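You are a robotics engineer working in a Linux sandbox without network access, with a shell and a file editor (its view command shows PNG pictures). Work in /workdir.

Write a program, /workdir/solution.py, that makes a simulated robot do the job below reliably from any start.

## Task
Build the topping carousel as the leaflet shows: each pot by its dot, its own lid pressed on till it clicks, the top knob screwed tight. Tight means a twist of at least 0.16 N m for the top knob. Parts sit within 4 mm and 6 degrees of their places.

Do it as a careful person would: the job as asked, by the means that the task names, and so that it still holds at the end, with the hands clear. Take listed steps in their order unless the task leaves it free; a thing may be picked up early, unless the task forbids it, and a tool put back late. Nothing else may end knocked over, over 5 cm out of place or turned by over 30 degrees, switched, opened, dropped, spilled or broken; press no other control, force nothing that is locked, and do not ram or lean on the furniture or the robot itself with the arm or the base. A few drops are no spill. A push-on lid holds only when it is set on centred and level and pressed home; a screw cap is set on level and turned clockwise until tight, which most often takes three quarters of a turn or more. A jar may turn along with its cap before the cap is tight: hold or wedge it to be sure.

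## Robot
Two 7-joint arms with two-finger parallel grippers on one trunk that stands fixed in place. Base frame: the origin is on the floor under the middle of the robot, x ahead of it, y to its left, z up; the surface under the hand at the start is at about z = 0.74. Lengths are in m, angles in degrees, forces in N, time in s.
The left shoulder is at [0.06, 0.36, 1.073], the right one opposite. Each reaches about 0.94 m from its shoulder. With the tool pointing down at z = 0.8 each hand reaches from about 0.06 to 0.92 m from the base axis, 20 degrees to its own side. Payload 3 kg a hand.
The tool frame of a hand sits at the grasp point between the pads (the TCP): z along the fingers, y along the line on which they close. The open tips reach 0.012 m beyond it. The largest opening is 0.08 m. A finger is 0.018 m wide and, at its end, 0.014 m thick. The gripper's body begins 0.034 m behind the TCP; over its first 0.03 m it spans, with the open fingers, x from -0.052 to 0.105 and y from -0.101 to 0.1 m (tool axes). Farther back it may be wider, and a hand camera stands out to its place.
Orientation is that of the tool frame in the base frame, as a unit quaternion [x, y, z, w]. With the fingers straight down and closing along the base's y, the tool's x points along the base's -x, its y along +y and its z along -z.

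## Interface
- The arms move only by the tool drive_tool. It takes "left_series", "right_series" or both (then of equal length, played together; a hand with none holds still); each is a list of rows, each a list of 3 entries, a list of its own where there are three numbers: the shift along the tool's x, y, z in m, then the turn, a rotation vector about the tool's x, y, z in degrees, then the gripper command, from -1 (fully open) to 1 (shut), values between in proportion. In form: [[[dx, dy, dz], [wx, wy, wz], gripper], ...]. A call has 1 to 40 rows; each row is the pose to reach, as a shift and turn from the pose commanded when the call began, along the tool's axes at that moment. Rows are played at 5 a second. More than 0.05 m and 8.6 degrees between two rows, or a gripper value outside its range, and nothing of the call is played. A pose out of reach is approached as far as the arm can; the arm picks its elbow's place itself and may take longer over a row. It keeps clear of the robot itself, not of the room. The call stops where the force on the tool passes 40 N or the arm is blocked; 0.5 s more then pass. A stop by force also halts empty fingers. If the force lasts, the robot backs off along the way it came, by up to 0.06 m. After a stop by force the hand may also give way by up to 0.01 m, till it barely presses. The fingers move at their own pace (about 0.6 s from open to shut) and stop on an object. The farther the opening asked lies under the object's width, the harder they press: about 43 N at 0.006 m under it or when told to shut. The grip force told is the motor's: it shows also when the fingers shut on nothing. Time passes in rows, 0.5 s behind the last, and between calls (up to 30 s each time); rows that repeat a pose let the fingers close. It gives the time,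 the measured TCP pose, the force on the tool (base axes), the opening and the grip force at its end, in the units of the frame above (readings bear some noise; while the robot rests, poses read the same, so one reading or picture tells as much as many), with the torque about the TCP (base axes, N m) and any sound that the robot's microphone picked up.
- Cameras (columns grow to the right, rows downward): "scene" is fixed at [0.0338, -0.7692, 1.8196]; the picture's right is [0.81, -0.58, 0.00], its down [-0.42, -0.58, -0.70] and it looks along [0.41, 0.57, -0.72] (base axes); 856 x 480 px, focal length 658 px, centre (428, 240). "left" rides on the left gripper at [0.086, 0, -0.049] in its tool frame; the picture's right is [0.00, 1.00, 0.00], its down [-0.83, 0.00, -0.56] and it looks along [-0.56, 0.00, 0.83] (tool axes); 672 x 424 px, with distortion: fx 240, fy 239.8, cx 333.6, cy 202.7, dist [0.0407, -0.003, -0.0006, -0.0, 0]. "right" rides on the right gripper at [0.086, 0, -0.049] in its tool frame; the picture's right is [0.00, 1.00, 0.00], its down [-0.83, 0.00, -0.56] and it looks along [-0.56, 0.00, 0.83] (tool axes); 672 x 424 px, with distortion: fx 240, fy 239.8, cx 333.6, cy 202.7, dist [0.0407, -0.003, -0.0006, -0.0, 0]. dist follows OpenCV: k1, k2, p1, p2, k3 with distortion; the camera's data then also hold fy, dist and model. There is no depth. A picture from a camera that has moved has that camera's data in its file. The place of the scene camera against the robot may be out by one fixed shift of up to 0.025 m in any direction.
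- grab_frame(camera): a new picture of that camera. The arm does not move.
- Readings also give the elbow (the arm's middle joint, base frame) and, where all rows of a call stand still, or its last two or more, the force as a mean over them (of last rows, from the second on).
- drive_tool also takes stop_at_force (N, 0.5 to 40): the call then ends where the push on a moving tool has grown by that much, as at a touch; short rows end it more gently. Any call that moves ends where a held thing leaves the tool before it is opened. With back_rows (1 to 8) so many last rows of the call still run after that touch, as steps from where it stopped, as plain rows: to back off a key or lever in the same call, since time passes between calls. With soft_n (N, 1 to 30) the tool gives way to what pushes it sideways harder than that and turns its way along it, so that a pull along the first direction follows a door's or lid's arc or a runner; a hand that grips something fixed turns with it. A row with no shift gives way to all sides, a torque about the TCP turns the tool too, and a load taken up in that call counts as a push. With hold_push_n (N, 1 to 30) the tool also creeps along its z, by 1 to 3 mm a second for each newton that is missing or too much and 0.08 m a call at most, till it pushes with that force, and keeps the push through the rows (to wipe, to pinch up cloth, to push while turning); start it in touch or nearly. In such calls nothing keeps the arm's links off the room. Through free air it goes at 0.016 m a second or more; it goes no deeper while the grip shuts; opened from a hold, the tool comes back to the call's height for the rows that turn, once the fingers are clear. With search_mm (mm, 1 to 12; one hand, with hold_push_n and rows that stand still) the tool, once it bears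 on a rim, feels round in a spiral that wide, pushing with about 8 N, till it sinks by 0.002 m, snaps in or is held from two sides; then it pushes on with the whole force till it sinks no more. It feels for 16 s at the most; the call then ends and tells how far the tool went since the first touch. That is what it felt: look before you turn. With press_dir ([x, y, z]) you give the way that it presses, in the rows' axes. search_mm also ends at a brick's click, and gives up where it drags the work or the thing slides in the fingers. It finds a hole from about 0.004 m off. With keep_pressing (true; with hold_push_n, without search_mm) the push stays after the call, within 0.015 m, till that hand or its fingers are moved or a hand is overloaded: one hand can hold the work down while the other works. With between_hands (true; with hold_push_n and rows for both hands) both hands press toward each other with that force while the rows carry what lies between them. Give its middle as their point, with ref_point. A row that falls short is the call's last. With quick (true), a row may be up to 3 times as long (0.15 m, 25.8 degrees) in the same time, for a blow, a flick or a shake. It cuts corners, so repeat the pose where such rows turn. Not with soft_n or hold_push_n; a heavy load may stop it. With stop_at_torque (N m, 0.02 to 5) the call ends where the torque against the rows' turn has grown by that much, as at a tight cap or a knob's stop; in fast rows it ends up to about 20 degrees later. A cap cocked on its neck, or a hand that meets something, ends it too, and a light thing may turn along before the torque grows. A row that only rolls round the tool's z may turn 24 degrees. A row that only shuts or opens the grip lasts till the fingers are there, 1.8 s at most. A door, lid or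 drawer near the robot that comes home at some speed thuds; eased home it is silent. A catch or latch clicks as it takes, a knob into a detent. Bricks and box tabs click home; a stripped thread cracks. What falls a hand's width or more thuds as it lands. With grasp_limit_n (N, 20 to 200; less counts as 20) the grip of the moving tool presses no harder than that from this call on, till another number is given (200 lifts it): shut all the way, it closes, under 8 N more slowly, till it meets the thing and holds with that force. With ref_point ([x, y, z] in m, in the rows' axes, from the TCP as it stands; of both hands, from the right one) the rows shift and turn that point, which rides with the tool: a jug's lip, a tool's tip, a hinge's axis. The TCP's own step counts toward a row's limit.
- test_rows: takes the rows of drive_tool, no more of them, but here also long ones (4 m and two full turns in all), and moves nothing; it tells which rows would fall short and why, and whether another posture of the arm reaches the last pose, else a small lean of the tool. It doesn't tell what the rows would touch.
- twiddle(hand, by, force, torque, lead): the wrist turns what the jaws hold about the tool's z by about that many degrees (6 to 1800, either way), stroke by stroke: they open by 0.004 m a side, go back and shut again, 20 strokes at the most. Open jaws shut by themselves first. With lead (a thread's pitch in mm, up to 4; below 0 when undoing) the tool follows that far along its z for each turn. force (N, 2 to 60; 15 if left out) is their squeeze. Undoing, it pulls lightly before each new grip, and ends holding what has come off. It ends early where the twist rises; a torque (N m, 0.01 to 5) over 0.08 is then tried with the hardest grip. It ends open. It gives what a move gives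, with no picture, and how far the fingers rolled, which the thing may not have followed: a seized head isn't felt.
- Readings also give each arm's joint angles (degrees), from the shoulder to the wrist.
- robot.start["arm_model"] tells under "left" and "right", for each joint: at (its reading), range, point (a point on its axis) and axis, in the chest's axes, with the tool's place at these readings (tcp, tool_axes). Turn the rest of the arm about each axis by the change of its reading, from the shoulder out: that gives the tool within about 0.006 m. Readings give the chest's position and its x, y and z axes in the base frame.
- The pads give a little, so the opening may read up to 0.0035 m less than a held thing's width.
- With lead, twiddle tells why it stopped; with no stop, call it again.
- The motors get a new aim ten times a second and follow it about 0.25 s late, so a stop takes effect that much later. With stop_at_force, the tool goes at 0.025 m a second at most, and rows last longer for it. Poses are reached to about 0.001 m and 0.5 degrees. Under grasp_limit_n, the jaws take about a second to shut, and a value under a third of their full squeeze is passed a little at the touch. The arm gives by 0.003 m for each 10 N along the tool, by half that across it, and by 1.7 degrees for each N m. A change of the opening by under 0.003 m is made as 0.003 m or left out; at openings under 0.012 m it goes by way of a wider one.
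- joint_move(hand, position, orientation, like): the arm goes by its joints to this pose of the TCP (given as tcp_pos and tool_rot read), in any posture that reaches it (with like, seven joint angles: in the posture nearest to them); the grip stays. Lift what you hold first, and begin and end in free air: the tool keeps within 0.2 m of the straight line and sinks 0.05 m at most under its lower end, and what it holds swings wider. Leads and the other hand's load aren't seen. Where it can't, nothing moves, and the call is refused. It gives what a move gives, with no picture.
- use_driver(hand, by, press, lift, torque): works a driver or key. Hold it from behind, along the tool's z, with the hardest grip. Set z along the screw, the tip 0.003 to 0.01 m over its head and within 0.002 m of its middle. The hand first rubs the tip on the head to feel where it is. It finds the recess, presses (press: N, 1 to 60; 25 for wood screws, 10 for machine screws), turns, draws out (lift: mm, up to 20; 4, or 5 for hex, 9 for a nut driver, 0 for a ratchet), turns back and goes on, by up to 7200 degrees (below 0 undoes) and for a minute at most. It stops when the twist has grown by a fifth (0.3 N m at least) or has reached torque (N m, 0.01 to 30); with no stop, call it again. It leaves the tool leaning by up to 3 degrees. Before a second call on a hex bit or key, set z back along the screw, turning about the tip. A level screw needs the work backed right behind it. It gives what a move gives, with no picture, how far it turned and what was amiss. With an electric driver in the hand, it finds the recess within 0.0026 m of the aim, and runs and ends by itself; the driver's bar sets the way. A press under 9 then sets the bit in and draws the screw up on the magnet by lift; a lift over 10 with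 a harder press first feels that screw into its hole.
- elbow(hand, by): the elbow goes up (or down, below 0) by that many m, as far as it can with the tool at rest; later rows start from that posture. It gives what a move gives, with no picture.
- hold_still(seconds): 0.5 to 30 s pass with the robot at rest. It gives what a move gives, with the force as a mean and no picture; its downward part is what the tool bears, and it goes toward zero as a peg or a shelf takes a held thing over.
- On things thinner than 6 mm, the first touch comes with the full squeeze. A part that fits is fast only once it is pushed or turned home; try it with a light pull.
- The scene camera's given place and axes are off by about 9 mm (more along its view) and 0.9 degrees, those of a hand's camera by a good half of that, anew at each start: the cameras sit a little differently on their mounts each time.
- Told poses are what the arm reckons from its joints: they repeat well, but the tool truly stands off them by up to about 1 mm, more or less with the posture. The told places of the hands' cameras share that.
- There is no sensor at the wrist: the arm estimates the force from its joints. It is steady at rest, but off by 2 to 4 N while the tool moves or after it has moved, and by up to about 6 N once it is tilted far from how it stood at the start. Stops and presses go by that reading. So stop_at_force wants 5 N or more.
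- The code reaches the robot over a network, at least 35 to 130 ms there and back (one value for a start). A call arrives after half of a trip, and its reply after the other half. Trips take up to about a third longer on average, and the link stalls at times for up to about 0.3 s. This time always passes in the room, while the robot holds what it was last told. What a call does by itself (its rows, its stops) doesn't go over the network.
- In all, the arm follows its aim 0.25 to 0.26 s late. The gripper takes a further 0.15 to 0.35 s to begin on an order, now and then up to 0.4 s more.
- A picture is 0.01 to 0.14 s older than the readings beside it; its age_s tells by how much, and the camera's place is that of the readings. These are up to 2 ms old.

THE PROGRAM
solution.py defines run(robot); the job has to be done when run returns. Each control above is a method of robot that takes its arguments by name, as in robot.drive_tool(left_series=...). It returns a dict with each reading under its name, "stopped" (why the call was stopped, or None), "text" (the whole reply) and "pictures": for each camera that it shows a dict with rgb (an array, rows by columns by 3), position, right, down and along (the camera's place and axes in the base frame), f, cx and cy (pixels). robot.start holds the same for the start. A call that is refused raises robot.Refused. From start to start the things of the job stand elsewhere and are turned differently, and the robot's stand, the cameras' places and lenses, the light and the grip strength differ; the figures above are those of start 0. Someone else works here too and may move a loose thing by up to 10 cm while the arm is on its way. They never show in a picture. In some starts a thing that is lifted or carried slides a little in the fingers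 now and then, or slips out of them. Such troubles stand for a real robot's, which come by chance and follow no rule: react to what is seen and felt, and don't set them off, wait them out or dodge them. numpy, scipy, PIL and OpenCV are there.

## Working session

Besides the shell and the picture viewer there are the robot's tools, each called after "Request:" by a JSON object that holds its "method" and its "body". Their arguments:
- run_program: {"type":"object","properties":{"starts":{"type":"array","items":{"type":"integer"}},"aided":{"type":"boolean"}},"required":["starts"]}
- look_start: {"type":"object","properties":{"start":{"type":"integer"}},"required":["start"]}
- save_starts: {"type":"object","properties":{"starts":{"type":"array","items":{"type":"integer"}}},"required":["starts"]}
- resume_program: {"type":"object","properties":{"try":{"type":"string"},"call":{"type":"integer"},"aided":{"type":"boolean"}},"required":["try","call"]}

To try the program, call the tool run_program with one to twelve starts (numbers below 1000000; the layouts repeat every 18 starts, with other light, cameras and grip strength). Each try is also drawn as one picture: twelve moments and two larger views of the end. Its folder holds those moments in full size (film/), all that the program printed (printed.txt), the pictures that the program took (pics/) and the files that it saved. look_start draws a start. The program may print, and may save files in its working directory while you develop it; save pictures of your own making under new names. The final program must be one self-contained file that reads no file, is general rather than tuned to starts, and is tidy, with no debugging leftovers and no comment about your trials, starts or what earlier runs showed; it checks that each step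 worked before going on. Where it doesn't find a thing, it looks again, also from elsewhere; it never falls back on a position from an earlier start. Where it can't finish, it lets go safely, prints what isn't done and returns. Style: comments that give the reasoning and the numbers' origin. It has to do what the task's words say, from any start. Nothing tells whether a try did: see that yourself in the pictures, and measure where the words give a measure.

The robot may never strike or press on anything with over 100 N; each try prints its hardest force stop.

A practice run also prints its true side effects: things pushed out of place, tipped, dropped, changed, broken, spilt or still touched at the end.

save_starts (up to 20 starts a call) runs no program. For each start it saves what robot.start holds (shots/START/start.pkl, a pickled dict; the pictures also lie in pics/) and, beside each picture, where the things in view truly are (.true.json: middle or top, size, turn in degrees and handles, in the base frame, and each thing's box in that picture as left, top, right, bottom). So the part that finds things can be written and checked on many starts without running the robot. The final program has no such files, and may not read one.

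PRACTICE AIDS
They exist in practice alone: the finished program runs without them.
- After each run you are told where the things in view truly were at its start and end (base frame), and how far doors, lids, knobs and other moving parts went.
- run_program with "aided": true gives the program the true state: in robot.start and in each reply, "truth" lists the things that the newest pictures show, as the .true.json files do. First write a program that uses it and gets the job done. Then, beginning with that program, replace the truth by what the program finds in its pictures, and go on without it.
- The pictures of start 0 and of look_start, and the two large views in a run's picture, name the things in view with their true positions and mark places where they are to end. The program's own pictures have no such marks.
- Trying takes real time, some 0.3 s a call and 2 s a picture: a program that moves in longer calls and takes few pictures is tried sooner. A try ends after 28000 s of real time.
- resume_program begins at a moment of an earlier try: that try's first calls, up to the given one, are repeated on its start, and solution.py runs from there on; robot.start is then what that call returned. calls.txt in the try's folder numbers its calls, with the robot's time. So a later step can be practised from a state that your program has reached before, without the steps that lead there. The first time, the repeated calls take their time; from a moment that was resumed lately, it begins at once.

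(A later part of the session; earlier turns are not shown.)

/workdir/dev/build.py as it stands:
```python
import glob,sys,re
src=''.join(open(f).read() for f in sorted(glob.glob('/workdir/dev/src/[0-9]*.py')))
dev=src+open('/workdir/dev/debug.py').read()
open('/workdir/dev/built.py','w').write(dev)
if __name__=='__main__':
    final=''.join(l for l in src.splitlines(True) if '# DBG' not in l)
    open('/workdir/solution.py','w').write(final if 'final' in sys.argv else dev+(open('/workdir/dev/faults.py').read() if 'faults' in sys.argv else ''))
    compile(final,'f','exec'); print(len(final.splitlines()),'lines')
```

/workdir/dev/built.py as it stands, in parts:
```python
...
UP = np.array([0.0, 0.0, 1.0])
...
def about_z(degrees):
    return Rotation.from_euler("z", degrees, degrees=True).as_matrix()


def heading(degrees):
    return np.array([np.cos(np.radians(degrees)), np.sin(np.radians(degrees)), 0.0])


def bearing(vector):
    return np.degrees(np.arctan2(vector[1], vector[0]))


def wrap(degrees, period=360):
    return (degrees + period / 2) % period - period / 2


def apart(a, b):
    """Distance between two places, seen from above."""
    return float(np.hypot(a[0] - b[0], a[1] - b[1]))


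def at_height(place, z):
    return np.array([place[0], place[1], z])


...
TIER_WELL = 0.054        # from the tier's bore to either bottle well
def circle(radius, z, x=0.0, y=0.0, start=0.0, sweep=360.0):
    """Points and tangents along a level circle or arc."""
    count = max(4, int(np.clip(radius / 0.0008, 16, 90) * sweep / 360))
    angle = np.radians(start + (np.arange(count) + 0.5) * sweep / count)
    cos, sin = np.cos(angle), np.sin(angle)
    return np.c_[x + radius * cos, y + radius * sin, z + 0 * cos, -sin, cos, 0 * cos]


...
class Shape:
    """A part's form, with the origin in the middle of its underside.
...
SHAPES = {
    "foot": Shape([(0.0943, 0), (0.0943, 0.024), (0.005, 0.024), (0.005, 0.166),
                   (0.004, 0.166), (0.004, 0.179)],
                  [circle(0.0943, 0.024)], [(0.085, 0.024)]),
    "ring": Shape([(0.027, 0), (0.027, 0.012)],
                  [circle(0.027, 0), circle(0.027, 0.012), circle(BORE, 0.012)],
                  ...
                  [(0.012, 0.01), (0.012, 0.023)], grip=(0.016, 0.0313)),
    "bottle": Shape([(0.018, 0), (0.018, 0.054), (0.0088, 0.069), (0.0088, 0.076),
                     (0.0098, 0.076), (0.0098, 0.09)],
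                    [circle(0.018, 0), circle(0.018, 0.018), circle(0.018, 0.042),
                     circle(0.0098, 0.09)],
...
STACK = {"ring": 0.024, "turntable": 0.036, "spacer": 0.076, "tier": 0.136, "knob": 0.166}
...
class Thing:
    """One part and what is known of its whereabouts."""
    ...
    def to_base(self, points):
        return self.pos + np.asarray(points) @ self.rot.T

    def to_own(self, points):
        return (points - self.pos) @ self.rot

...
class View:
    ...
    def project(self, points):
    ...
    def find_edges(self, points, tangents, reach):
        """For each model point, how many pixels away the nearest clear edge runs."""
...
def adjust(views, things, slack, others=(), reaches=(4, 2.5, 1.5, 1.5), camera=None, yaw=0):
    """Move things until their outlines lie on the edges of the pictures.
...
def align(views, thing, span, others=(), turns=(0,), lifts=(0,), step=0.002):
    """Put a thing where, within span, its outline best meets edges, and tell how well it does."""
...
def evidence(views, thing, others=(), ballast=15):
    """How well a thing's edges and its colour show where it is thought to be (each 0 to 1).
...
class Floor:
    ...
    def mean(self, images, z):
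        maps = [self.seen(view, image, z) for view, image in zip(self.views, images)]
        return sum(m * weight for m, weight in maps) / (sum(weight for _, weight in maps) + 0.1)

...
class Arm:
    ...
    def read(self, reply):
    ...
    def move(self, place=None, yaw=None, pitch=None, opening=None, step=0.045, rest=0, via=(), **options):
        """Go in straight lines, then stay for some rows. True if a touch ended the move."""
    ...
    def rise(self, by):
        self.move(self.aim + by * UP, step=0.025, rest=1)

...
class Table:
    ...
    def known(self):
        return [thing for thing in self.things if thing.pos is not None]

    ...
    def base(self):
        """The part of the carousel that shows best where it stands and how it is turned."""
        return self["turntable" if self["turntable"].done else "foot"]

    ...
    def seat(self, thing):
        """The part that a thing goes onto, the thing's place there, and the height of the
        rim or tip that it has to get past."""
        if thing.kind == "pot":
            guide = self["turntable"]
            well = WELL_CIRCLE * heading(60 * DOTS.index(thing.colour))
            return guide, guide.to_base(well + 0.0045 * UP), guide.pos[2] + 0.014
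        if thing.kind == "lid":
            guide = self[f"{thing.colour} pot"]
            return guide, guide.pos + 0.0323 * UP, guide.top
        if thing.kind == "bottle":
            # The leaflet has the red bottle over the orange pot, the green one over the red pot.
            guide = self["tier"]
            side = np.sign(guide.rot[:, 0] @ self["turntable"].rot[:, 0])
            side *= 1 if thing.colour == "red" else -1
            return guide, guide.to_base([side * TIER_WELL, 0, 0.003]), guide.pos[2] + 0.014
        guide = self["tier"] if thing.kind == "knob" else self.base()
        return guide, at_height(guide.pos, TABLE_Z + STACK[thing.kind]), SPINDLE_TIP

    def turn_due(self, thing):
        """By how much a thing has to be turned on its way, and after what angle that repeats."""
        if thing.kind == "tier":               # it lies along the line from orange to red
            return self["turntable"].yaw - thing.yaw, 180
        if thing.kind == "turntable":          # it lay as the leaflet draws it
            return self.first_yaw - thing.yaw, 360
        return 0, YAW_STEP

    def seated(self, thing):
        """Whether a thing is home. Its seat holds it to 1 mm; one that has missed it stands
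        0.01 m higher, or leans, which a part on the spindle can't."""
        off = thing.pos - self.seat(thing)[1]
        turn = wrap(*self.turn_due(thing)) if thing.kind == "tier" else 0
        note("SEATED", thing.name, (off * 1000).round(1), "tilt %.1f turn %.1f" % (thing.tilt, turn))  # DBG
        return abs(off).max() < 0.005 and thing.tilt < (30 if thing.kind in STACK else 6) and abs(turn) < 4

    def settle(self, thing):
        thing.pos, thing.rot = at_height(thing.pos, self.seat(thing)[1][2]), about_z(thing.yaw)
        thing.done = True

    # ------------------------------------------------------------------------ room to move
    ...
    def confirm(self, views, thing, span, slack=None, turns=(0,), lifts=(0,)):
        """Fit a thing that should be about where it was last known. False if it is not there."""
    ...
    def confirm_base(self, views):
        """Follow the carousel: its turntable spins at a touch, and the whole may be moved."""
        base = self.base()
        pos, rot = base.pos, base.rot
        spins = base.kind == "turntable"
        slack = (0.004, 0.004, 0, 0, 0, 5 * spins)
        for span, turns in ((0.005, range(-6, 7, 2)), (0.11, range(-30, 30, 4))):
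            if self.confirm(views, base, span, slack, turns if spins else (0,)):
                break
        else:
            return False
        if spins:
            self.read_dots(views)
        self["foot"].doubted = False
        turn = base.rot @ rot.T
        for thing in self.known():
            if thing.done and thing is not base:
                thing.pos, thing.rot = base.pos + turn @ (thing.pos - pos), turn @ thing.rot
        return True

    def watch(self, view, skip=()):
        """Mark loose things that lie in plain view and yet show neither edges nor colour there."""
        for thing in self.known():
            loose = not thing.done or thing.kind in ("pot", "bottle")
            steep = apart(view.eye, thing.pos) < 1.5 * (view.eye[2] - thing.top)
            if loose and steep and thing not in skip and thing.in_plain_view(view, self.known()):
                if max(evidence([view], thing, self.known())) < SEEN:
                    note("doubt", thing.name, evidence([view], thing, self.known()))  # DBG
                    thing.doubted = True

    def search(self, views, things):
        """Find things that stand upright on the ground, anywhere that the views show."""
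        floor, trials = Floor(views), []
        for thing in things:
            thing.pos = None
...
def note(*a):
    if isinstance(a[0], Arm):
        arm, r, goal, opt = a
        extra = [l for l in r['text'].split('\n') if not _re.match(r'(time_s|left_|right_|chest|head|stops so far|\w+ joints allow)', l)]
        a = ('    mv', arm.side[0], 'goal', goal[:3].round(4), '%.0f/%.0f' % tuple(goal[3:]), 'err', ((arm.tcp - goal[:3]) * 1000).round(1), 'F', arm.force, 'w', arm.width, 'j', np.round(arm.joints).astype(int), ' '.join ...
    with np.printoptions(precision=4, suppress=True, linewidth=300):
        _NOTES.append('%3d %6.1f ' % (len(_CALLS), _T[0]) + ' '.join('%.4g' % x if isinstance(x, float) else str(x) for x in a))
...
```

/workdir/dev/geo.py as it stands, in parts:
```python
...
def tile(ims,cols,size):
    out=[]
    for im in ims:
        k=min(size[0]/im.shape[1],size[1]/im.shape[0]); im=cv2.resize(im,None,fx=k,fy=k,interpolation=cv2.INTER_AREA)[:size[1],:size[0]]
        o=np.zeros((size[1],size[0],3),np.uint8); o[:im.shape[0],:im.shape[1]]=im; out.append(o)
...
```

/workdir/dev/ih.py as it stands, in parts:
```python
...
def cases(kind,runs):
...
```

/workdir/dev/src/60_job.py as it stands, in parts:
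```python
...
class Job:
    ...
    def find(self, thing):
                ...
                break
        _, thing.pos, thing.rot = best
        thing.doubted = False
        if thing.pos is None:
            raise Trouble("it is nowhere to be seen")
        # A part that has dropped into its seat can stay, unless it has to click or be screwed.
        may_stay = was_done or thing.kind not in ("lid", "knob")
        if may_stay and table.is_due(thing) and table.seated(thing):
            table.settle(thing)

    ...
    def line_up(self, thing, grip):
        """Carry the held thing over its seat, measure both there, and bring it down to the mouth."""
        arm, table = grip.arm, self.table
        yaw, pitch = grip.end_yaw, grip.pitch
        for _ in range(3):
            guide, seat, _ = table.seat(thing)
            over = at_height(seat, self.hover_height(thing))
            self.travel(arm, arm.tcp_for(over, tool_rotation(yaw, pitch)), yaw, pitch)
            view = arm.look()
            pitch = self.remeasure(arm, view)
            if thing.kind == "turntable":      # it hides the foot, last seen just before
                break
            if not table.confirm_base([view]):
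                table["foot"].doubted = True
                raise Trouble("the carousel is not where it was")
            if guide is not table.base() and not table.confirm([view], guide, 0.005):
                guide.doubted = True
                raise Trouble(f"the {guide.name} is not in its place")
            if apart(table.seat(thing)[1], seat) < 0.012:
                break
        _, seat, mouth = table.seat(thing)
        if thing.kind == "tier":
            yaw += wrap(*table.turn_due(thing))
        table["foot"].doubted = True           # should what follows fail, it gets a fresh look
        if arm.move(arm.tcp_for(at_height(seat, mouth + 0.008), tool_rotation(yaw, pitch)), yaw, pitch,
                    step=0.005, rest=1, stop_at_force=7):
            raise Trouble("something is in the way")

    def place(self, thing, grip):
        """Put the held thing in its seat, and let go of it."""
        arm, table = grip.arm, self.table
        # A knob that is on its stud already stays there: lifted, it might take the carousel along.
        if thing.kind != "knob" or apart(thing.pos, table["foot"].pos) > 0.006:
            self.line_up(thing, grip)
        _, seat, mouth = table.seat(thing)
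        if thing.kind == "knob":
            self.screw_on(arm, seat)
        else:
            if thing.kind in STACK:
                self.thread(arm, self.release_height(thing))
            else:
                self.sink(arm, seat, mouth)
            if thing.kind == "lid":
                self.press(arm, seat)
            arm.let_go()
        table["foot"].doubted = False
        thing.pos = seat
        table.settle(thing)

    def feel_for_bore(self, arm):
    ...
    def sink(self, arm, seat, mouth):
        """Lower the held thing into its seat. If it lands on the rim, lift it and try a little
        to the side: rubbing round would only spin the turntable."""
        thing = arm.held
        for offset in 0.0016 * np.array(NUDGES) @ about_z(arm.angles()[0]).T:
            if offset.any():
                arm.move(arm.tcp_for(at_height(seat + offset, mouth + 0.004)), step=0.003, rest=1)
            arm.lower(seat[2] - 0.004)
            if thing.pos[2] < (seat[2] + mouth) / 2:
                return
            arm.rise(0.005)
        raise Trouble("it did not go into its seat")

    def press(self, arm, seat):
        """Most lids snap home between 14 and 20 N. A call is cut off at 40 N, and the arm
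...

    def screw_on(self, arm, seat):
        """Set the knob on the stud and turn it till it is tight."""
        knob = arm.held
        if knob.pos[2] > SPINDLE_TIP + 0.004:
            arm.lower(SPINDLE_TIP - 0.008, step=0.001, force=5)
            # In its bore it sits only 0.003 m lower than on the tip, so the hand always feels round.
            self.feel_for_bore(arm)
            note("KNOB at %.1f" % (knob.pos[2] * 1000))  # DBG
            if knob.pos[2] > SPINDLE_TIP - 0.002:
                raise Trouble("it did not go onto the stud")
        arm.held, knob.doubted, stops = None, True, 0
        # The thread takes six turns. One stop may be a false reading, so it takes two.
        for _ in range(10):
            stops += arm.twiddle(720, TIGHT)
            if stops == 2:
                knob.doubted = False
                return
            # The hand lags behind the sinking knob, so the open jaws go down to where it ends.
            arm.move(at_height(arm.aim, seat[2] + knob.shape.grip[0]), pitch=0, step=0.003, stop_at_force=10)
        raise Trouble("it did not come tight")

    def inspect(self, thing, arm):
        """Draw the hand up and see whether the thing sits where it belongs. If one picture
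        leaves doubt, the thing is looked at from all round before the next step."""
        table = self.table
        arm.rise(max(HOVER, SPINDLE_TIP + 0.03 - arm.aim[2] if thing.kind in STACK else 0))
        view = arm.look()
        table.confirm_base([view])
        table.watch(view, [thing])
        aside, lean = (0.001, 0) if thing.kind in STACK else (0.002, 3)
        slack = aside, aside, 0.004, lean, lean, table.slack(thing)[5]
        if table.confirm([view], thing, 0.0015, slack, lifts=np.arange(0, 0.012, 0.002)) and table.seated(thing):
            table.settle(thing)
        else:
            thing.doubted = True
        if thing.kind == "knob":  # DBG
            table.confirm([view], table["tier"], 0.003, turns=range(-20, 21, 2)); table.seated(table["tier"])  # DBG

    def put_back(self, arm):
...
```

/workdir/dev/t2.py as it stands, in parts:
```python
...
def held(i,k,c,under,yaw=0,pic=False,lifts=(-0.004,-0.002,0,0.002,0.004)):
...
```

View /workdir/dev/m.png

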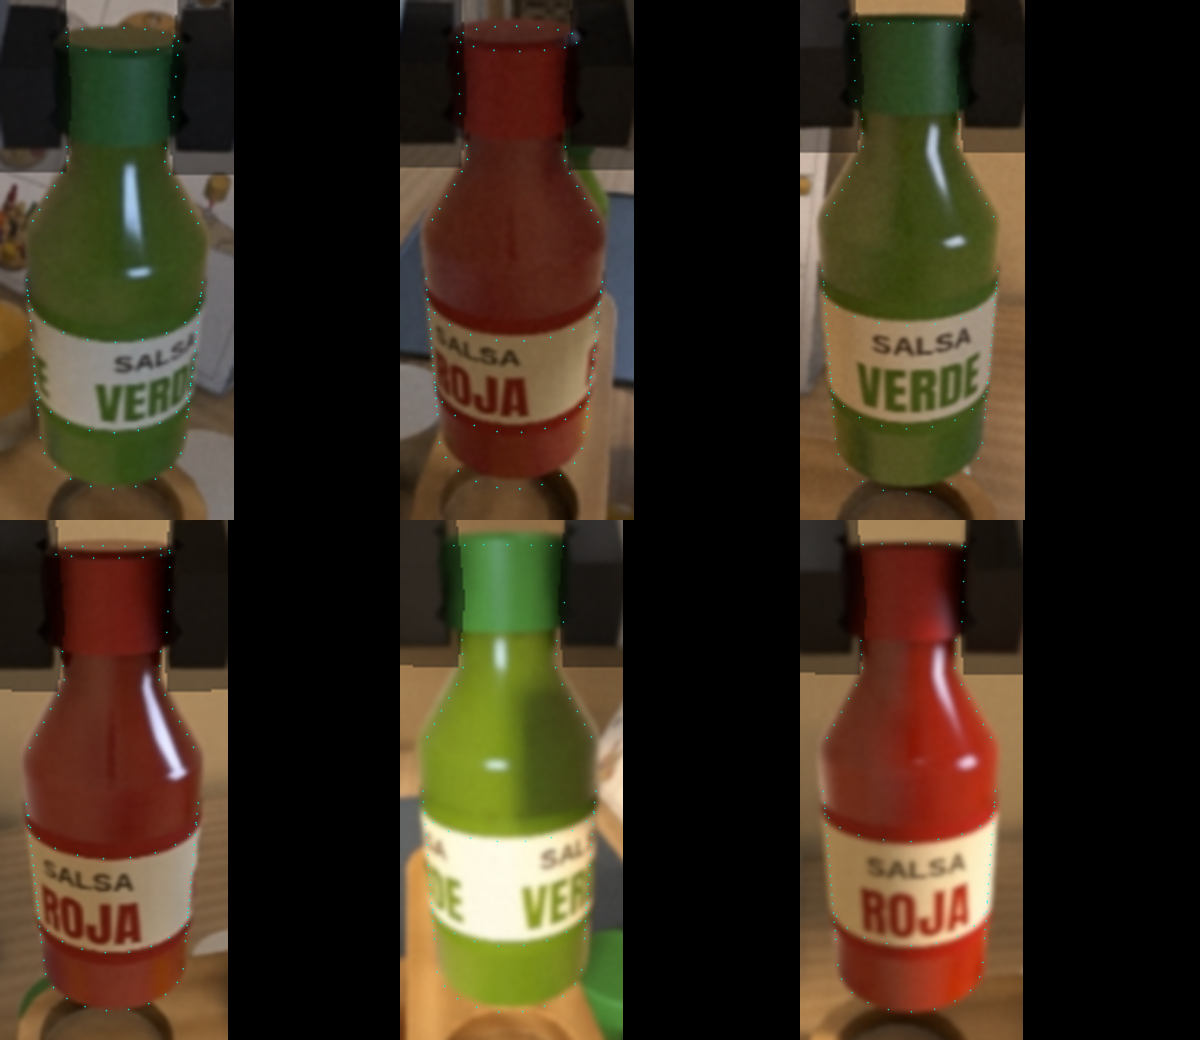

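```bash
cd /workdir/dev; cat > /tmp/q.py <<'EOF'
import sys; sys.path.insert(0,'/workdir/dev')
from ih import *
out=[]
for d,i,v,name,tr,r in cases('bottle',['027','028','029','031','038','039']):
    if tr is None or tr['tilt']: continue
    th=Thing('bottle',name.split()[0]); th.pos=np.array([*tr['centre'][:2],tr['foot_top_z'][0]])
    az=bearing(v.eye-th.pos); row=[]
    for rad,z in ((0.018,0),(0.018,0.018),(0.018,0.042),(0.0098,0.076),(0.0098,0.09)):
        e=circle(rad,z,start=az-45,sweep=90); P=th.to_base(e[:,:3]); off,n,w=v.find_edges(P,e[:,3:],4)
        per=((v.project(P+1e-3*UP)-v.project(P))*n).sum(1); row.append(np.median(off/per))
    for z in (0.008,0.03,0.048):
        rr=[]
        for s in (-1,1):
            a=az+s*np.degrees(np.arccos(0.018/apart(v.eye,th.pos))); P=th.to_base([0.018*heading(a)+(z+k)*UP for k in (-0.003,0,0.003)])
            off,n,w=v.find_edges(P,np.tile(UP,(3,1)),3); per=((v.project(P+1e-3*heading(a))-v.project(P))*n).sum(1); rr.append(np.median(off/per))
        row.append(np.mean(rr))
    pitch=np.degrees(np.arcsin(v.tool[:,2]@heading(az+180)))
    out.append([pitch]+row)
out=np.array(out); np.set_printoptions(precision=2)
for p in (0,20,30,42):
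    w=out[abs(out[:,0]-p)<4]; print(p,len(w),np.median(w,0)[1:],w.std(0)[1:])
EOF
python3 /tmp/q.py
```

```text
0 15 [ 2.01  1.13  0.07 -0.2   0.4  -0.38  0.19  0.02] [1.33 1.21 0.92 0.48 0.34 0.35 0.49 0.24]
20 15 [ 1.22  1.16  0.25  0.19  0.51 -0.19  0.31  0.16] [0.97 0.68 0.57 0.43 0.44 0.3  0.34 0.23]
30 10 [ 1.16  0.19  0.99  0.86  0.26 -0.32  0.04  0.11] [1.1  1.09 0.88 0.48 0.32 0.32 0.35 0.37]
42 3 [ 0.95  0.8   0.1   0.58  0.41  0.09  0.13 -0.25] [0.72 0.53 0.33 0.22 0.1  0.21 0.39 0.28]
```

```bash
cd /workdir/dev; cat > /tmp/q.py <<'EOF'
import sys; sys.path.insert(0,'/workdir/dev')
from ih import *
C=[c for c in cases('bottle',['027','028','029','031','038','039']) if c[4] is not None and not c[4]['tilt']]
prof=[(0.018, 0), (0.018, 0.054), (0.0088, 0.069), (0.0088, 0.076),(0.0098, 0.076), (0.0098, 0.09)]
prof2=[(0.018, 0), (0.018, 0.0548), (0.0088, 0.07), (0.0088, 0.076),(0.0098, 0.076), (0.0098, 0.09)]
old=SHAPES['bottle']
for label,pr,zs in (('old',prof,(0,0.018,0.042,0.09)),('a',prof,(0.0013,0.019,0.0423,0.0903)),('b',prof2,(0.0013,0.019,0.0423,0.0903)),('c',prof2,(0.0015,0.019,0.042,0.09))):
  sh=Shape(pr,[circle(0.018,z) for z in zs[:3]]+[circle(0.0098,zs[3])],old.core,old.grip,old.fallen); out=[]
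  for d,i,v,name,tr,r in C:
    th=Thing('bottle',name.split()[0]); th.shape=sh; th.pos=p0=np.array([*tr['centre'][:2],tr['foot_top_z'][0]])
    yaw=bearing(v.tool[:,1])-90
    align([v], th, 0.0045, (), (0,), np.arange(-0.018, 0.004, 0.0015), 0.0015)
    adjust([v], [th], (0.004, 0.002, 0.004, 0, 5, 0), yaw=yaw)
    out.append([np.degrees(np.arcsin(v.tool[:,2]@heading(yaw))),*((th.pos-p0)@about_z(yaw)*1000),np.degrees(np.arcsin(th.rot[:,2]@heading(yaw))),evidence([v],th)[0]])
  out=np.array(out); np.set_printoptions(precision=2); print(label)
  for p in (0,20,30,42):
    w=out[abs(out[:,0]-p)<4]; print('  ',p,len(w),np.median(w,0)[1:],w.std(0)[1:])
EOF
python3 /tmp/q.py
```

```text
old
   0 15 [ 0.6   0.15  0.86 -1.39  0.59] [0.74 0.47 0.65 0.79 0.04]
   20 15 [ 1.02  0.37  1.13 -1.78  0.61] [1.05 0.67 0.92 0.79 0.04]
   30 10 [ 2.12  0.26  1.18 -1.66  0.61] [1.26 0.41 1.19 0.3  0.05]
   42 3 [ 1.49  0.8   0.46 -1.44  0.6 ] [0.97 0.79 0.2  0.18 0.01]
a
   0 15 [-0.07  0.13  0.24 -0.58  0.58] [0.67 0.51 0.61 0.65 0.04]
   20 15 [ 0.42  0.26  0.09 -0.81  0.64] [0.89 0.64 0.83 0.44 0.04]
   30 10 [ 1.18  0.27  0.65 -0.66  0.62] [1.3  0.44 1.08 0.33 0.04]
   42 3 [-0.55  0.69  0.33 -0.88  0.57] [0.98 0.67 0.12 0.45 0.02]
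b
   0 15 [ 0.05  0.16  0.26 -0.58  0.56] [0.65 0.49 0.66 0.67 0.04]
   20 15 [ 0.26  0.29  0.18 -0.45  0.64] [0.96 0.61 0.77 0.49 0.04]
   30 10 [ 1.23  0.22  0.72 -0.62  0.61] [1.36 0.42 1.1  0.53 0.04]
   42 3 [-0.18  0.79 -0.08 -0.2   0.61] [0.86 0.71 0.18 0.09 0.01]
c
   0 15 [-0.25  0.13  0.63 -0.18  0.58] [0.73 0.49 0.8  0.99 0.04]
   20 15 [-0.08  0.42  0.49 -0.    0.64] [1.02 0.65 0.7  0.21 0.04]
   30 10 [ 0.64  0.21  0.45 -0.05  0.61] [1.32 0.44 1.14 0.74 0.04]
   42 3 [-1.07  0.66 -0.05  0.73  0.61] [0.85 0.62 0.19 0.21 0.02]
```

```bash
cd /workdir; cat > /tmp/e1.py <<'EOF'
import sys,re; sys.path.insert(0,'/workdir/dev'); from sub import sub
sub(2, '''    "bottle": Shape([(0.018, 0), (0.018, 0.054), (0.0088, 0.069), (0.0088, 0.076),''', '''    "bottle": Shape([(0.018, 0), (0.018, 0.0548), (0.0088, 0.07), (0.0088, 0.076),''')
sub(2, '''[circle(0.018, 0), circle(0.018, 0.018), circle(0.018, 0.042),''', '''[circle(0.018, 0.0015), circle(0.018, 0.019), circle(0.018, 0.042),''')
sub(5, '''            side = np.sign(guide.rot[:, 0] @ self["turntable"].rot[:, 0])
            side *= 1 if thing.colour == "red" else -1
            return guide, guide.to_base([side * TIER_WELL, 0, 0.003]), guide.pos[2] + 0.014
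''', '''            side = np.sign(guide.rot[:, 0] @ self["turntable"].rot[:, 0])
            side *= 1 if thing.colour == "red" else -1
            return guide, guide.pos + side * TIER_WELL * heading(guide.yaw) + 0.003 * UP, guide.pos[2] + 0.014
''')
sub(5, '''        turn = wrap(*self.turn_due(thing)) if thing.kind == "tier" else 0
''', '''        turn = wrap(*self.turn_due(self["tier"])) if thing.kind in ("tier", "bottle") else 0
''')
sub(5, '''                thing.pos, thing.rot = base.pos + turn @ (thing.pos - pos), turn @ thing.rot
        return True
''', '''                thing.pos, thing.rot = base.pos + turn @ (thing.pos - pos), turn @ thing.rot
        if self["tier"].done:
            self.confirm_tier(views)
        return True

    def confirm_tier(self, views):
        """Follow the tier. Even under the tight knob it is free to turn, and one bottle alone
        tips it by 3 degrees."""
        tier = self["tier"]
        bottles = [thing for thing in self.known() if thing.kind == "bottle" and thing.done]
        tip = 3 * sum(np.sign(tier.to_own(bottle.pos)[0]) for bottle in bottles)
        tier.rot = Rotation.from_euler("ZY", [tier.yaw, tip], degrees=True).as_matrix()
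        seen = self.confirm(views, tier, 0.0015, (0.002, 0.002, 0.001, 0, 0, 5), range(-20, 21, 2))
        for bottle in bottles:
            self.settle(bottle, self.seat(bottle)[1])
        return seen
''')
sub(5, '''    def settle(self, thing):
        thing.pos, thing.rot = at_height(thing.pos, self.seat(thing)[1][2]), about_z(thing.yaw)
        thing.done = True
''', '''    def settle(self, thing, place):
        thing.pos, thing.rot = at_height(place, self.seat(thing)[1][2]), about_z(thing.yaw)
        thing.done = True
''')
s=open('/workdir/dev/src/60_job.py').read()
s=s.replace('''        thing.pos = seat
        table.settle(thing)
''','''        table.settle(thing, seat)
''').replace('table.settle(thing)','table.settle(thing, thing.pos)')
open('/workdir/dev/src/60_job.py','w').write(s)
sub(6, '''            if guide is not table.base() and not table.confirm([view], guide, 0.005):
                guide.doubted = True
''', '''            if (guide.kind == "pot" and not table.confirm([view], guide, 0.005)
                    or guide.kind == "tier" and not table.confirm_tier([view])):
                guide.doubted = True
''')
sub(6, '''            if thing.kind == "lid":
                self.press(arm, seat)
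''', '''            if thing.kind == "lid":
                self.press(arm, seat)
            elif thing.kind == "bottle":
                self.steer_tier(arm)
''')
sub(6, '''    def screw_on(self, arm, seat):''', '''    def steer_tier(self, arm):
        """With the bottle in its well as a handle, turn the tier back onto its line."""
        turntable = self.table["turntable"]
        across = turntable.rot[:, 1]
        off = (arm.held.pos - turntable.pos) @ across
        note("steer %.1f" % (off * 1000))  # DBG
        if abs(off) > 0.0015:                  # the well has 0.001 m of play
            arm.move(arm.aim - off * across + 0.002 * UP, step=0.002, rest=1, stop_at_force=8)

    def screw_on(self, arm, seat):''')
sub(6, "at_height(seat + offset, mouth + 0.004)", "at_height(seat + offset, mouth + 0.006)")
sub(6, "            arm.rise(0.005)\n", "            arm.rise(0.007)\n")
sub(6, '''        if thing.kind == "knob":  # DBG
            table.confirm([view], table["tier"], 0.003, turns=range(-20, 21, 2)); table.seated(table["tier"])  # DBG
''', '')
EOF
python3 /tmp/e1.py; grep -n "settle" dev/src/*.py dev/*.py | grep -v built; python3 dev/build.py; grep -n "def inspect" -A18 dev/src/60_job.py
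```

```text
dev/src/50_table.py:85:    def settle(self, thing, place):
dev/src/50_table.py:258:            self.settle(bottle, self.seat(bottle)[1])
dev/src/60_job.py:237:            table.settle(thing, thing.pos)
dev/src/60_job.py:529:        table.settle(thing, seat)
dev/src/60_job.py:615:            table.settle(thing, thing.pos)
1985 lines
604:    def inspect(self, thing, arm):
605-        """Draw the hand up and see whether the thing sits where it belongs. If one picture
606-        leaves doubt, the thing is looked at from all round before the next step."""
607-        table = self.table
608-        arm.rise(max(HOVER, SPINDLE_TIP + 0.03 - arm.aim[2] if thing.kind in STACK else 0))
609-        view = arm.look()
610-        table.confirm_base([view])
611-        table.watch(view, [thing])
612-        aside, lean = (0.001, 0) if thing.kind in STACK else (0.002, 3)
613-        slack = aside, aside, 0.004, lean, lean, table.slack(thing)[5]
614-        if table.confirm([view], thing, 0.0015, slack, lifts=np.arange(0, 0.012, 0.002)) and table.seated(thing):
615-            table.settle(thing, thing.pos)
616-        else:
617-            thing.doubted = True
618-
619-    def put_back(self, arm):
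620-        """Set the held thing on the table, where it came from if that can be done."""
621-        thing = arm.held
622-        if apart(thing.pos, self.table["foot"].pos) < 0.1:
```

```bash
cd /workdir; cat > /tmp/e1.py <<'EOF'
import sys,re; sys.path.insert(0,'/workdir/dev'); from sub import sub
sub(6, '''        across = turntable.rot[:, 1]
        off = (arm.held.pos - turntable.pos) @ across
        note("steer %.1f" % (off * 1000))  # DBG
        if abs(off) > 0.0015:                  # the well has 0.001 m of play
            arm.move(arm.aim - off * across + 0.002 * UP, step=0.002, rest=1, stop_at_force=8)
''', '''        lever = arm.held.pos - turntable.pos
        turn = wrap(turntable.yaw - bearing(lever), 180)
        note("steer %.1f" % turn)  # DBG
        if abs(turn) > 1.5:                    # the well's play is worth 1 degree
            arm.move(arm.aim + about_z(turn) @ lever - lever + 0.002 * UP, step=0.002, rest=1, stop_at_force=8)
''')
sub(5, '''        0.01 m higher, or leans, which a part on the spindle can't."""''', '''        0.01 m higher, or leans, which a part on the spindle can't. The tier's turn only has to
        be right once the bottles are in."""''')
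sub(5, '''        return abs(off).max() < 0.005 and thing.tilt < (30 if thing.kind in STACK else 6) and abs(turn) < 4
''', '''        lean, swing = (30, 18) if thing.kind in STACK else (6, 4)
        return abs(off).max() < 0.005 and thing.tilt < lean and abs(turn) < swing
''')
EOF
python3 /tmp/e1.py; python3 dev/build.py
```

```text
1987 lines
```

Request:
{"method": "run_program", "body": {"starts": [57,59,60,61,62,63], "aided": true}}

```text
start 57: the program ran to its end; ended at 1187 s after 401 calls; force stops 0; side effects: none; picture: runs/040_start57/film.png
truly, at the start (base frame, m): marble foot middle [0.622, 0.141, 0.829], turned -159.0 degrees; bearing ring middle [0.546, 0.661, 0.746], turned -24.0 degrees; turntable middle [0.606, 0.408, 0.764], turned -90.0 degrees; salsa pot middle [0.603, -0.144, 0.765], turned -90.0 degrees; sour cream pot middle [0.685, -0.046, 0.765], turned -27.0 degrees; guacamole pot middle [0.405, -0.107, 0.761], turned 116.0 degrees; cheese dip pot middle [0.685, -0.144, 0.765], turned -90.0 degrees; pickled onion pot middle [0.595, -0.053, 0.765], turned -107.0 degrees; sweet corn pot middle [0.521, -0.144, 0.765], turned -90.0 degrees; spacer column middle [0.397, 0.276, 0.77], turned 85.0 degrees; bottle tier middle [0.773, 0.39, 0.759], turned -90.0 degrees; red sauce bottle middle [0.779, -0.328, 0.789], turned -128.0 degrees; green sauce bottle middle [0.89, 0.042, 0.785], turned -79.0 degrees; red lid middle [0.521, -0.308, 0.751], turned -90.0 degrees; white lid middle [0.603, -0.226, 0.751], turned -90.0 degrees; green lid middle [0.685, -0.308, 0.751], turned -90.0 degrees
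truly, at the end (base frame, m): marble foot middle [0.622, 0.14, 0.829], turned -159.0 degrees; turntable middle [0.622, 0.141, 0.796], turned -92.0 degrees; salsa pot middle [0.619, 0.055, 0.802], turned -92.0 degrees; guacamole pot middle [0.698, 0.181, 0.802], turned 114.0 degrees; cheese dip pot middle [0.625, 0.227, 0.802], turned -132.0 degrees; spacer column middle [0.622, 0.14, 0.846], turned 82.0 degrees; bottle tier middle [0.622, 0.141, 0.89], turned -93.0 degrees; red sauce bottle middle [0.624, 0.195, 0.925], turned -123.0 degrees; green sauce bottle middle [0.62, 0.087, 0.925], turned -48.0 degrees; red lid middle [0.619, 0.055, 0.82], turned -90.0 degrees; white lid middle [0.695, 0.095, 0.82], turned -88.0 degrees; green lid middle [0.698, 0.181, 0.82], turned -20.0 degrees; orange lid middle [0.625, 0.227, 0.82], turned -99.0 degrees; purple lid middle [0.549, 0.187, 0.82], turned -80.0 degrees; yellow lid middle [0.546, 0.1, 0.82], turned -99.0 degrees; top knob middle [0.622, 0.14, 0.921], turned -38.0 degrees
tier: it slipped out of the fingers
green bottle: no hand could get at it
The carousel is built.

start 59: the program ran to its end; ended at 970 s after 347 calls; force stops 0; side effects: none; picture: runs/040_start59/film.png
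truly, at the start (base frame, m): marble foot middle [0.613, 0.324, 0.829], turned 160.0 degrees; bearing ring middle [0.715, 0.875, 0.746], turned 90.0 degrees; turntable middle [0.606, 0.608, 0.764], turned -90.0 degrees; salsa pot middle [0.603, 0.056, 0.765], turned -90.0 degrees; sour cream pot middle [0.704, 0.128, 0.765], turned 105.0 degrees; guacamole pot middle [0.411, 0.139, 0.761], turned -154.0 degrees; cheese dip pot middle [0.685, 0.056, 0.765], turned -90.0 degrees; pickled onion pot middle [0.59, 0.153, 0.765], turned -67.0 degrees; sweet corn pot middle [0.521, 0.056, 0.765], turned -90.0 degrees; spacer column middle [0.536, 0.847, 0.77], turned -41.0 degrees; bottle tier middle [0.773, 0.59, 0.759], turned -90.0 degrees; red sauce bottle middle [0.78, 0.228, 0.785], turned 65.0 degrees; green sauce bottle middle [0.867, 0.039, 0.785], turned 170.0 degrees; red lid middle [0.554, -0.223, 0.747], turned -92.0 degrees; white lid middle [0.603, -0.026, 0.751], turned -90.0 degrees; green lid middle [0.685, -0.108, 0.751], turned -90.0 degrees
truly, at the end (base frame, m): turntable middle [0.613, 0.324, 0.796], turned -93.0 degrees; salsa pot middle [0.609, 0.238, 0.802], turned -92.0 degrees; sour cream pot middle [0.685, 0.278, 0.802], turned 104.0 degrees; cheese dip pot middle [0.618, 0.41, 0.802], turned -61.0 degrees; pickled onion pot middle [0.541, 0.371, 0.802], turned -8.0 degrees; sweet corn pot middle [0.536, 0.285, 0.802], turned -93.0 degrees; spacer column middle [0.614, 0.324, 0.846], turned -40.0 degrees; bottle tier middle [0.613, 0.324, 0.89], turned -94.0 degrees; red sauce bottle middle [0.616, 0.379, 0.925], turned 65.0 degrees; green sauce bottle middle [0.609, 0.269, 0.925], turned -151.0 degrees; red lid middle [0.609, 0.238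, 0.82], turned -52.0 degrees; white lid middle [0.685, 0.278, 0.82], turned -89.0 degrees; green lid middle [0.69, 0.364, 0.82], turned -129.0 degrees; orange lid middle [0.618, 0.41, 0.82], turned -39.0 degrees; purple lid middle [0.541, 0.371, 0.82], turned -90.0 degrees; yellow lid middle [0.536, 0.285, 0.82], turned -102.0 degrees
The carousel is built.

start 60: the program ran to its end; ended at 99 s after 51 calls; force stops 0; side effects: none; picture: runs/040_start60/film.png
truly, at the start (base frame, m): marble foot middle [0.668, 0.275, 0.829], turned 17.0 degrees; bearing ring middle [0.814, 0.694, 0.75], turned -92.0 degrees; turntable middle [0.649, 0.56, 0.764], turned -92.0 degrees; salsa pot middle [0.653, 0.006, 0.765], turned -90.0 degrees; sour cream pot middle [0.778, 0.1, 0.765], turned 150.0 degrees; guacamole pot middle [0.571, 0.088, 0.765], turned -90.0 degrees; cheese dip pot middle [0.735, 0.006, 0.765], turned -90.0 degrees; pickled onion pot middle [0.653, 0.088, 0.765], turned -90.0 degrees; sweet corn pot middle [0.571, 0.006, 0.765], turned -90.0 degrees; spacer column middle [0.605, 0.83, 0.77], turned -86.0 degrees; bottle tier middle [0.815, 0.536, 0.759], turned -92.0 degrees; red sauce bottle middle [0.631, -0.139, 0.789], turned -178.0 degrees; green sauce bottle middle [0.871, 0.212, 0.785], turned -59.0 degrees; red lid middle [0.571, -0.158, 0.751], turned -90.0 degrees; white lid middle [0.653, -0.076, 0.751], turned -90.0 degrees; green lid middle [0.814, -0.161, 0.751], turned 98.0 degrees
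truly, at the end (base frame, m): marble foot middle [0.668, 0.275, 0.829], turned 17.0 degrees; bearing ring middle [0.814, 0.694, 0.75], turned -92.0 degrees; turntable middle [0.649, 0.56, 0.764], turned -92.0 degrees; salsa pot middle [0.653, 0.006, 0.765], turned -90.0 degrees; sour cream pot middle [0.778, 0.1, 0.765], turned 150.0 degrees; guacamole pot middle [0.571, 0.088, 0.765], turned -90.0 degrees; cheese dip pot middle [0.735, 0.006, 0.765], turned -90.0 degrees; pickled onion pot middle [0.653, 0.088, 0.765], turned -90.0 degrees; sweet corn pot middle [0.571, 0.006, 0.765], turned -90.0 degrees; spacer column middle [0.605, 0.83, 0.77], turned -86.0 degrees; bottle tier middle [0.815, 0.536, 0.759], turned -92.0 degrees; red sauce bottle middle [0.631, -0.139, 0.789], turned -178.0 degrees; green sauce bottle middle [0.871, 0.212, 0.785], turned -59.0 degrees; red lid middle [0.571, -0.158, 0.751], turned -90.0 degrees; white lid middle [0.653, -0.076, 0.751], turned -90.0 degrees; green lid middle [0.814, -0.161, 0.751], turned 98.0 degrees
the foot is not to be made out
Not done: ring, turntable, yellow pot, purple pot, orange pot, green pot, white pot, red pot, yellow lid, purple lid, orange lid, green lid, white lid, red lid, spacer, tier, knob, green bottle, red bottle

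start 61: the program ran to its end; ended at 1073 s after 388 calls; force stops 0; side effects: none; picture: runs/040_start61/film.png
truly, at the start (base frame, m): marble foot middle [0.599, 0.333, 0.829], turned 15.0 degrees; bearing ring middle [0.563, 0.88, 0.746], turned -6.0 degrees; turntable middle [0.606, 0.608, 0.764], turned -90.0 degrees; salsa pot middle [0.597, 0.06, 0.765], turned -91.0 degrees; sour cream pot middle [0.68, 0.141, 0.765], turned -91.0 degrees; guacamole pot middle [0.5, 0.155, 0.765], turned -76.0 degrees; cheese dip pot middle [0.679, 0.059, 0.765], turned -91.0 degrees; pickled onion pot middle [0.598, 0.142, 0.765], turned -91.0 degrees; sweet corn pot middle [0.515, 0.061, 0.765], turned -91.0 degrees; spacer column middle [0.369, 0.795, 0.77], turned -62.0 degrees; bottle tier middle [0.773, 0.59, 0.759], turned -90.0 degrees; red sauce bottle middle [0.777, 0.121, 0.789], turned 117.0 degrees; green sauce bottle middle [0.776, 0.228, 0.785], turned 135.0 degrees; red lid middle [0.513, -0.103, 0.751], turned -91.0 degrees; white lid middle [0.596, -0.022, 0.751], turned -91.0 degrees; green lid middle [0.763, -0.186, 0.747], turned 154.0 degrees
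truly, at the end (base frame, m): turntable middle [0.599, 0.333, 0.796], turned -97.0 degrees; salsa pot middle [0.588, 0.247, 0.802], turned -100.0 degrees; sour cream pot middle [0.668, 0.28, 0.802], turned -156.0 degrees; guacamole pot middle [0.678, 0.367, 0.802], turned -81.0 degrees; cheese dip pot middle [0.609, 0.418, 0.802], turned 138.0 degrees; pickled onion pot middle [0.53, 0.385, 0.802], turned -94.0 degrees; sweet corn pot middle [0.52, 0.299, 0.802], turned -99.0 degrees; spacer column middle [0.599, 0.333, 0.846], turned -62.0 degrees; bottle tier middle [0.599, 0.333, 0.89], turned -96.0 degrees; red sauce bottle middle [0.604, 0.387, 0.925], turned 117.0 degrees; green sauce bottle middle [0.592, 0.279, 0.925], turned 135.0 degrees; red lid middle [0.588, 0.247, 0.82], turned -71.0 degrees; white lid middle [0.668, 0.28, 0.82], turned -90.0 degrees; green lid middle [0.678, 0.367, 0.82], turned 154.0 degrees; orange lid middle [0.609, 0.418, 0.82], turned -93.0 degrees; purple lid middle [0.53, 0.385, 0.82], turned -93.0 degrees
orange lid: something has been moved
The carousel is built.

start 62: the program ran to its end; ended at 1182 s after 407 calls; force stops 0; side effects: none; picture: runs/040_start62/film.png
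truly, at the start (base frame, m): marble foot middle [0.682, 0.302, 0.829], turned -89.0 degrees; bearing ring middle [0.644, 0.838, 0.746], turned -174.0 degrees; turntable middle [0.656, 0.558, 0.764], turned -90.0 degrees; salsa pot middle [0.653, 0.006, 0.765], turned -90.0 degrees; sour cream pot middle [0.746, 0.103, 0.765], turned -143.0 degrees; guacamole pot middle [0.408, 0.163, 0.761], turned 165.0 degrees; cheese dip pot middle [0.735, 0.006, 0.765], turned -90.0 degrees; pickled onion pot middle [0.653, 0.088, 0.765], turned -90.0 degrees; sweet corn pot middle [0.571, 0.006, 0.765], turned -90.0 degrees; spacer column middle [0.468, 0.695, 0.77], turned -168.0 degrees; bottle tier middle [0.823, 0.54, 0.759], turned -90.0 degrees; red sauce bottle middle [0.53, 0.275, 0.785], turned -27.0 degrees; green sauce bottle middle [0.913, 0.203, 0.785], turned 117.0 degrees; red lid middle [0.59, -0.297, 0.747], turned -50.0 degrees; white lid middle [0.653, -0.076, 0.751], turned -90.0 degrees; green lid middle [0.735, -0.158, 0.751], turned -90.0 degrees
truly, at the end (base frame, m): turntable middle [0.683, 0.303, 0.796], turned -96.0 degrees; salsa pot middle [0.673, 0.217, 0.802], turned -103.0 degrees; sour cream pot middle [0.753, 0.251, 0.802], turned -65.0 degrees; guacamole pot middle [0.761, 0.339, 0.802], turned 162.0 degrees; cheese dip pot middle [0.691, 0.388, 0.802], turned -64.0 degrees; pickled onion pot middle [0.612, 0.353, 0.802], turned -96.0 degrees; sweet corn pot middle [0.604, 0.267, 0.802], turned -96.0 degrees; spacer column middle [0.682, 0.303, 0.846], turned -168.0 degrees; bottle tier middle [0.683, 0.303, 0.89], turned -95.0 degrees; red sauce bottle middle [0.688, 0.356, 0.925], turned 3.0 degrees; green sauce bottle middle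 [0.677, 0.248, 0.925], turned 137.0 degrees; red lid middle [0.673, 0.217, 0.82], turned -13.0 degrees; white lid middle [0.753, 0.251, 0.82], turned -90.0 degrees; green lid middle [0.761, 0.339, 0.82], turned -80.0 degrees; orange lid middle [0.691, 0.388, 0.82], turned -50.0 degrees; purple lid middle [0.613, 0.353, 0.82], turned -93.0 degrees
white pot: it slipped out of the fingers
red lid: it slipped out of the fingers
The carousel is built.

start 63: the program ran to its end; ended at 1057 s after 367 calls; force stops 0; side effects: none; picture: runs/040_start63/film.png
truly, at the start (base frame, m): marble foot middle [0.618, 0.252, 0.829], turned -90.0 degrees; bearing ring middle [0.766, 0.648, 0.75], turned -90.0 degrees; turntable middle [0.606, 0.508, 0.764], turned -90.0 degrees; salsa pot middle [0.603, -0.044, 0.765], turned -90.0 degrees; sour cream pot middle [0.685, 0.038, 0.765], turned -90.0 degrees; guacamole pot middle [0.521, 0.038, 0.765], turned -90.0 degrees; cheese dip pot middle [0.685, -0.044, 0.765], turned -90.0 degrees; pickled onion pot middle [0.603, 0.038, 0.765], turned -90.0 degrees; sweet corn pot middle [0.521, -0.044, 0.765], turned -90.0 degrees; spacer column middle [0.502, 0.705, 0.77], turned -61.0 degrees; bottle tier middle [0.773, 0.49, 0.759], turned -90.0 degrees; red sauce bottle middle [0.756, 0.007, 0.789], turned 22.0 degrees; green sauce bottle middle [0.88, -0.051, 0.785], turned 60.0 degrees; red lid middle [0.66, -0.319, 0.747], turned -135.0 degrees; white lid middle [0.603, -0.126, 0.751], turned -90.0 degrees; green lid middle [0.768, -0.206, 0.751], turned 3.0 degrees
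truly, at the end (base frame, m): turntable middle [0.618, 0.253, 0.796], turned -93.0 degrees; salsa pot middle [0.613, 0.166, 0.802], turned -93.0 degrees; sour cream pot middle [0.69, 0.206, 0.802], turned -132.0 degrees; guacamole pot middle [0.696, 0.293, 0.802], turned -51.0 degrees; cheese dip pot middle [0.622, 0.339, 0.802], turned 136.0 degrees; pickled onion pot middle [0.546, 0.3, 0.802], turned -94.0 degrees; sweet corn pot middle [0.542, 0.214, 0.802], turned -34.0 degrees; spacer column middle [0.618, 0.252, 0.846], turned -62.0 degrees; bottle tier middle [0.618, 0.252, 0.89], turned -93.0 degrees; red sauce bottle middle [0.621, 0.307, 0.925], turned 22.0 degrees; green sauce bottle middle [0.616, 0.199, 0.925], turned 111.0 degrees; red lid middle [0.613, 0.166, 0.82], turned -135.0 degrees; white lid middle [0.69, 0.206, 0.82], turned -88.0 degrees; green lid middle [0.696, 0.293, 0.82], turned 124.0 degrees; orange lid middle [0.622, 0.339, 0.82], turned -40.0 degrees; purple lid middle [0.546, 0.3, 0.82], turned -89.0 degrees
green pot: something has been moved
The carousel is built.
```

```bash
cd /workdir; grep -v "route\| mv " runs/040_start60/notes.txt | cut -c1-170 | head -30; cat dev/p.py | head -12; cd dev; python3 p.py 040_start60:1-8
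```

```text
  4    6.8 straighten left [-22.7, -49.9, 0.4, 149.5, 0.3, 80.5, -22.5]
 11   19.0   trial foot [0.67  0.251 0.74 ] e 0.43 c 0.97
 11   19.0   trial foot [0.673 0.262 0.74 ] e 0.40 c 0.97
 11   19.0   trial foot [0.671 0.259 0.74 ] e 0.41 c 0.97
 11   19.0   trial foot [0.684 0.251 0.74 ] e 0.30 c 0.97
 11   19.0   trial foot [0.651 0.257 0.74 ] e 0.28 c 0.93
 11   19.0   trial foot [0.679 0.314 0.74 ] e 0.22 c 0.69
 11   19.0   trial foot [0.661 0.232 0.74 ] e 0.23 c 0.83
 11   19.0   trial foot [0.646 0.216 0.74 ] e 0.23 c 0.69
 11   19.0 found foot [0.6704 0.2522 0.7399] -6.728e-17 0.2786
 19   34.0 seat right [ 1.6791 -2.9488 -6.444 ] [-1.3359  0.278   0.7812] [0.36 0.66 0.45 0.59 0.   0.24 0.24]
 26   47.8   trial foot [0.67  0.251 0.74 ] e 0.44 c 0.97
 26   47.8   trial foot [0.673 0.262 0.74 ] e 0.41 c 0.97
 26   47.8   trial foot [0.671 0.259 0.74 ] e 0.42 c 0.97
 26   47.8   trial foot [0.684 0.251 0.74 ] e 0.29 c 0.96
 26   47.8   trial foot [0.651 0.257 0.74 ] e 0.27 c 0.93
 26   47.8   trial foot [0.679 0.314 0.74 ] e 0.22 c 0.68
 26   47.8   trial foot [0.661 0.232 0.74 ] e 0.23 c 0.83
 26   47.8   trial foot [0.646 0.216 0.74 ] e 0.23 c 0.69
 26   47.8 found foot [0.67   0.2517 0.7399] -5.686e-17 0.2869
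 34   62.7 seat right [ 5.4204 -3.8025 -8.7019] [-1.4066 -0.0746  0.9059] [0.36 0.66 0.4  0.37 0.   0.23 0.25]
 41   76.5   trial foot [0.67  0.254 0.74 ] e 0.44 c 0.97
 41   76.5   trial foot [0.673 0.262 0.74 ] e 0.41 c 0.97
 41   76.5   trial foot [0.671 0.259 0.74 ] e 0.41 c 0.97
 41   76.5   trial foot [0.677 0.248 0.74 ] e 0.30 c 0.97
 41   76.5   trial foot [0.651 0.257 0.74 ] e 0.28 c 0.93
 41   76.5   trial foot [0.679 0.314 0.74 ] e 0.23 c 0.70
 41   76.5   trial foot [0.661 0.223 0.74 ] e 0.21 c 0.75
 41   76.5   trial foot [0.646 0.216 0.74 ] e 0.23 c 0.69
 41   76.5 found foot [0.6694 0.2533 0.7391] 1.772e-16 0.2871
# p.py RUN:call,call ...  pictures taken at or after those calls
from lib import *
ims=[]
for a in sys.argv[1:]:
    d,cs=a.split(':'); R=Replay('/workdir/runs/'+d)
    for c in cs.split(','):
        lo,hi=(c.split('-')+[c])[:2]
        for i in [i for i in R.pic if int(lo)<=i+1<=int(hi)]:
            im=cv2.imread(R.pic[i])[::-1,::-1].copy(); cv2.putText(im,f'{d} {i+1}',(4,16),0,0.55,(0,255,255),1); ims.append(im)
while len(ims)%3: ims.append(ims[0]*0)
cv2.imwrite('m.png',np.vstack([np.hstack(ims[i:i+3]) for i in range(0,len(ims),3)])); print(len(ims))
3
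```

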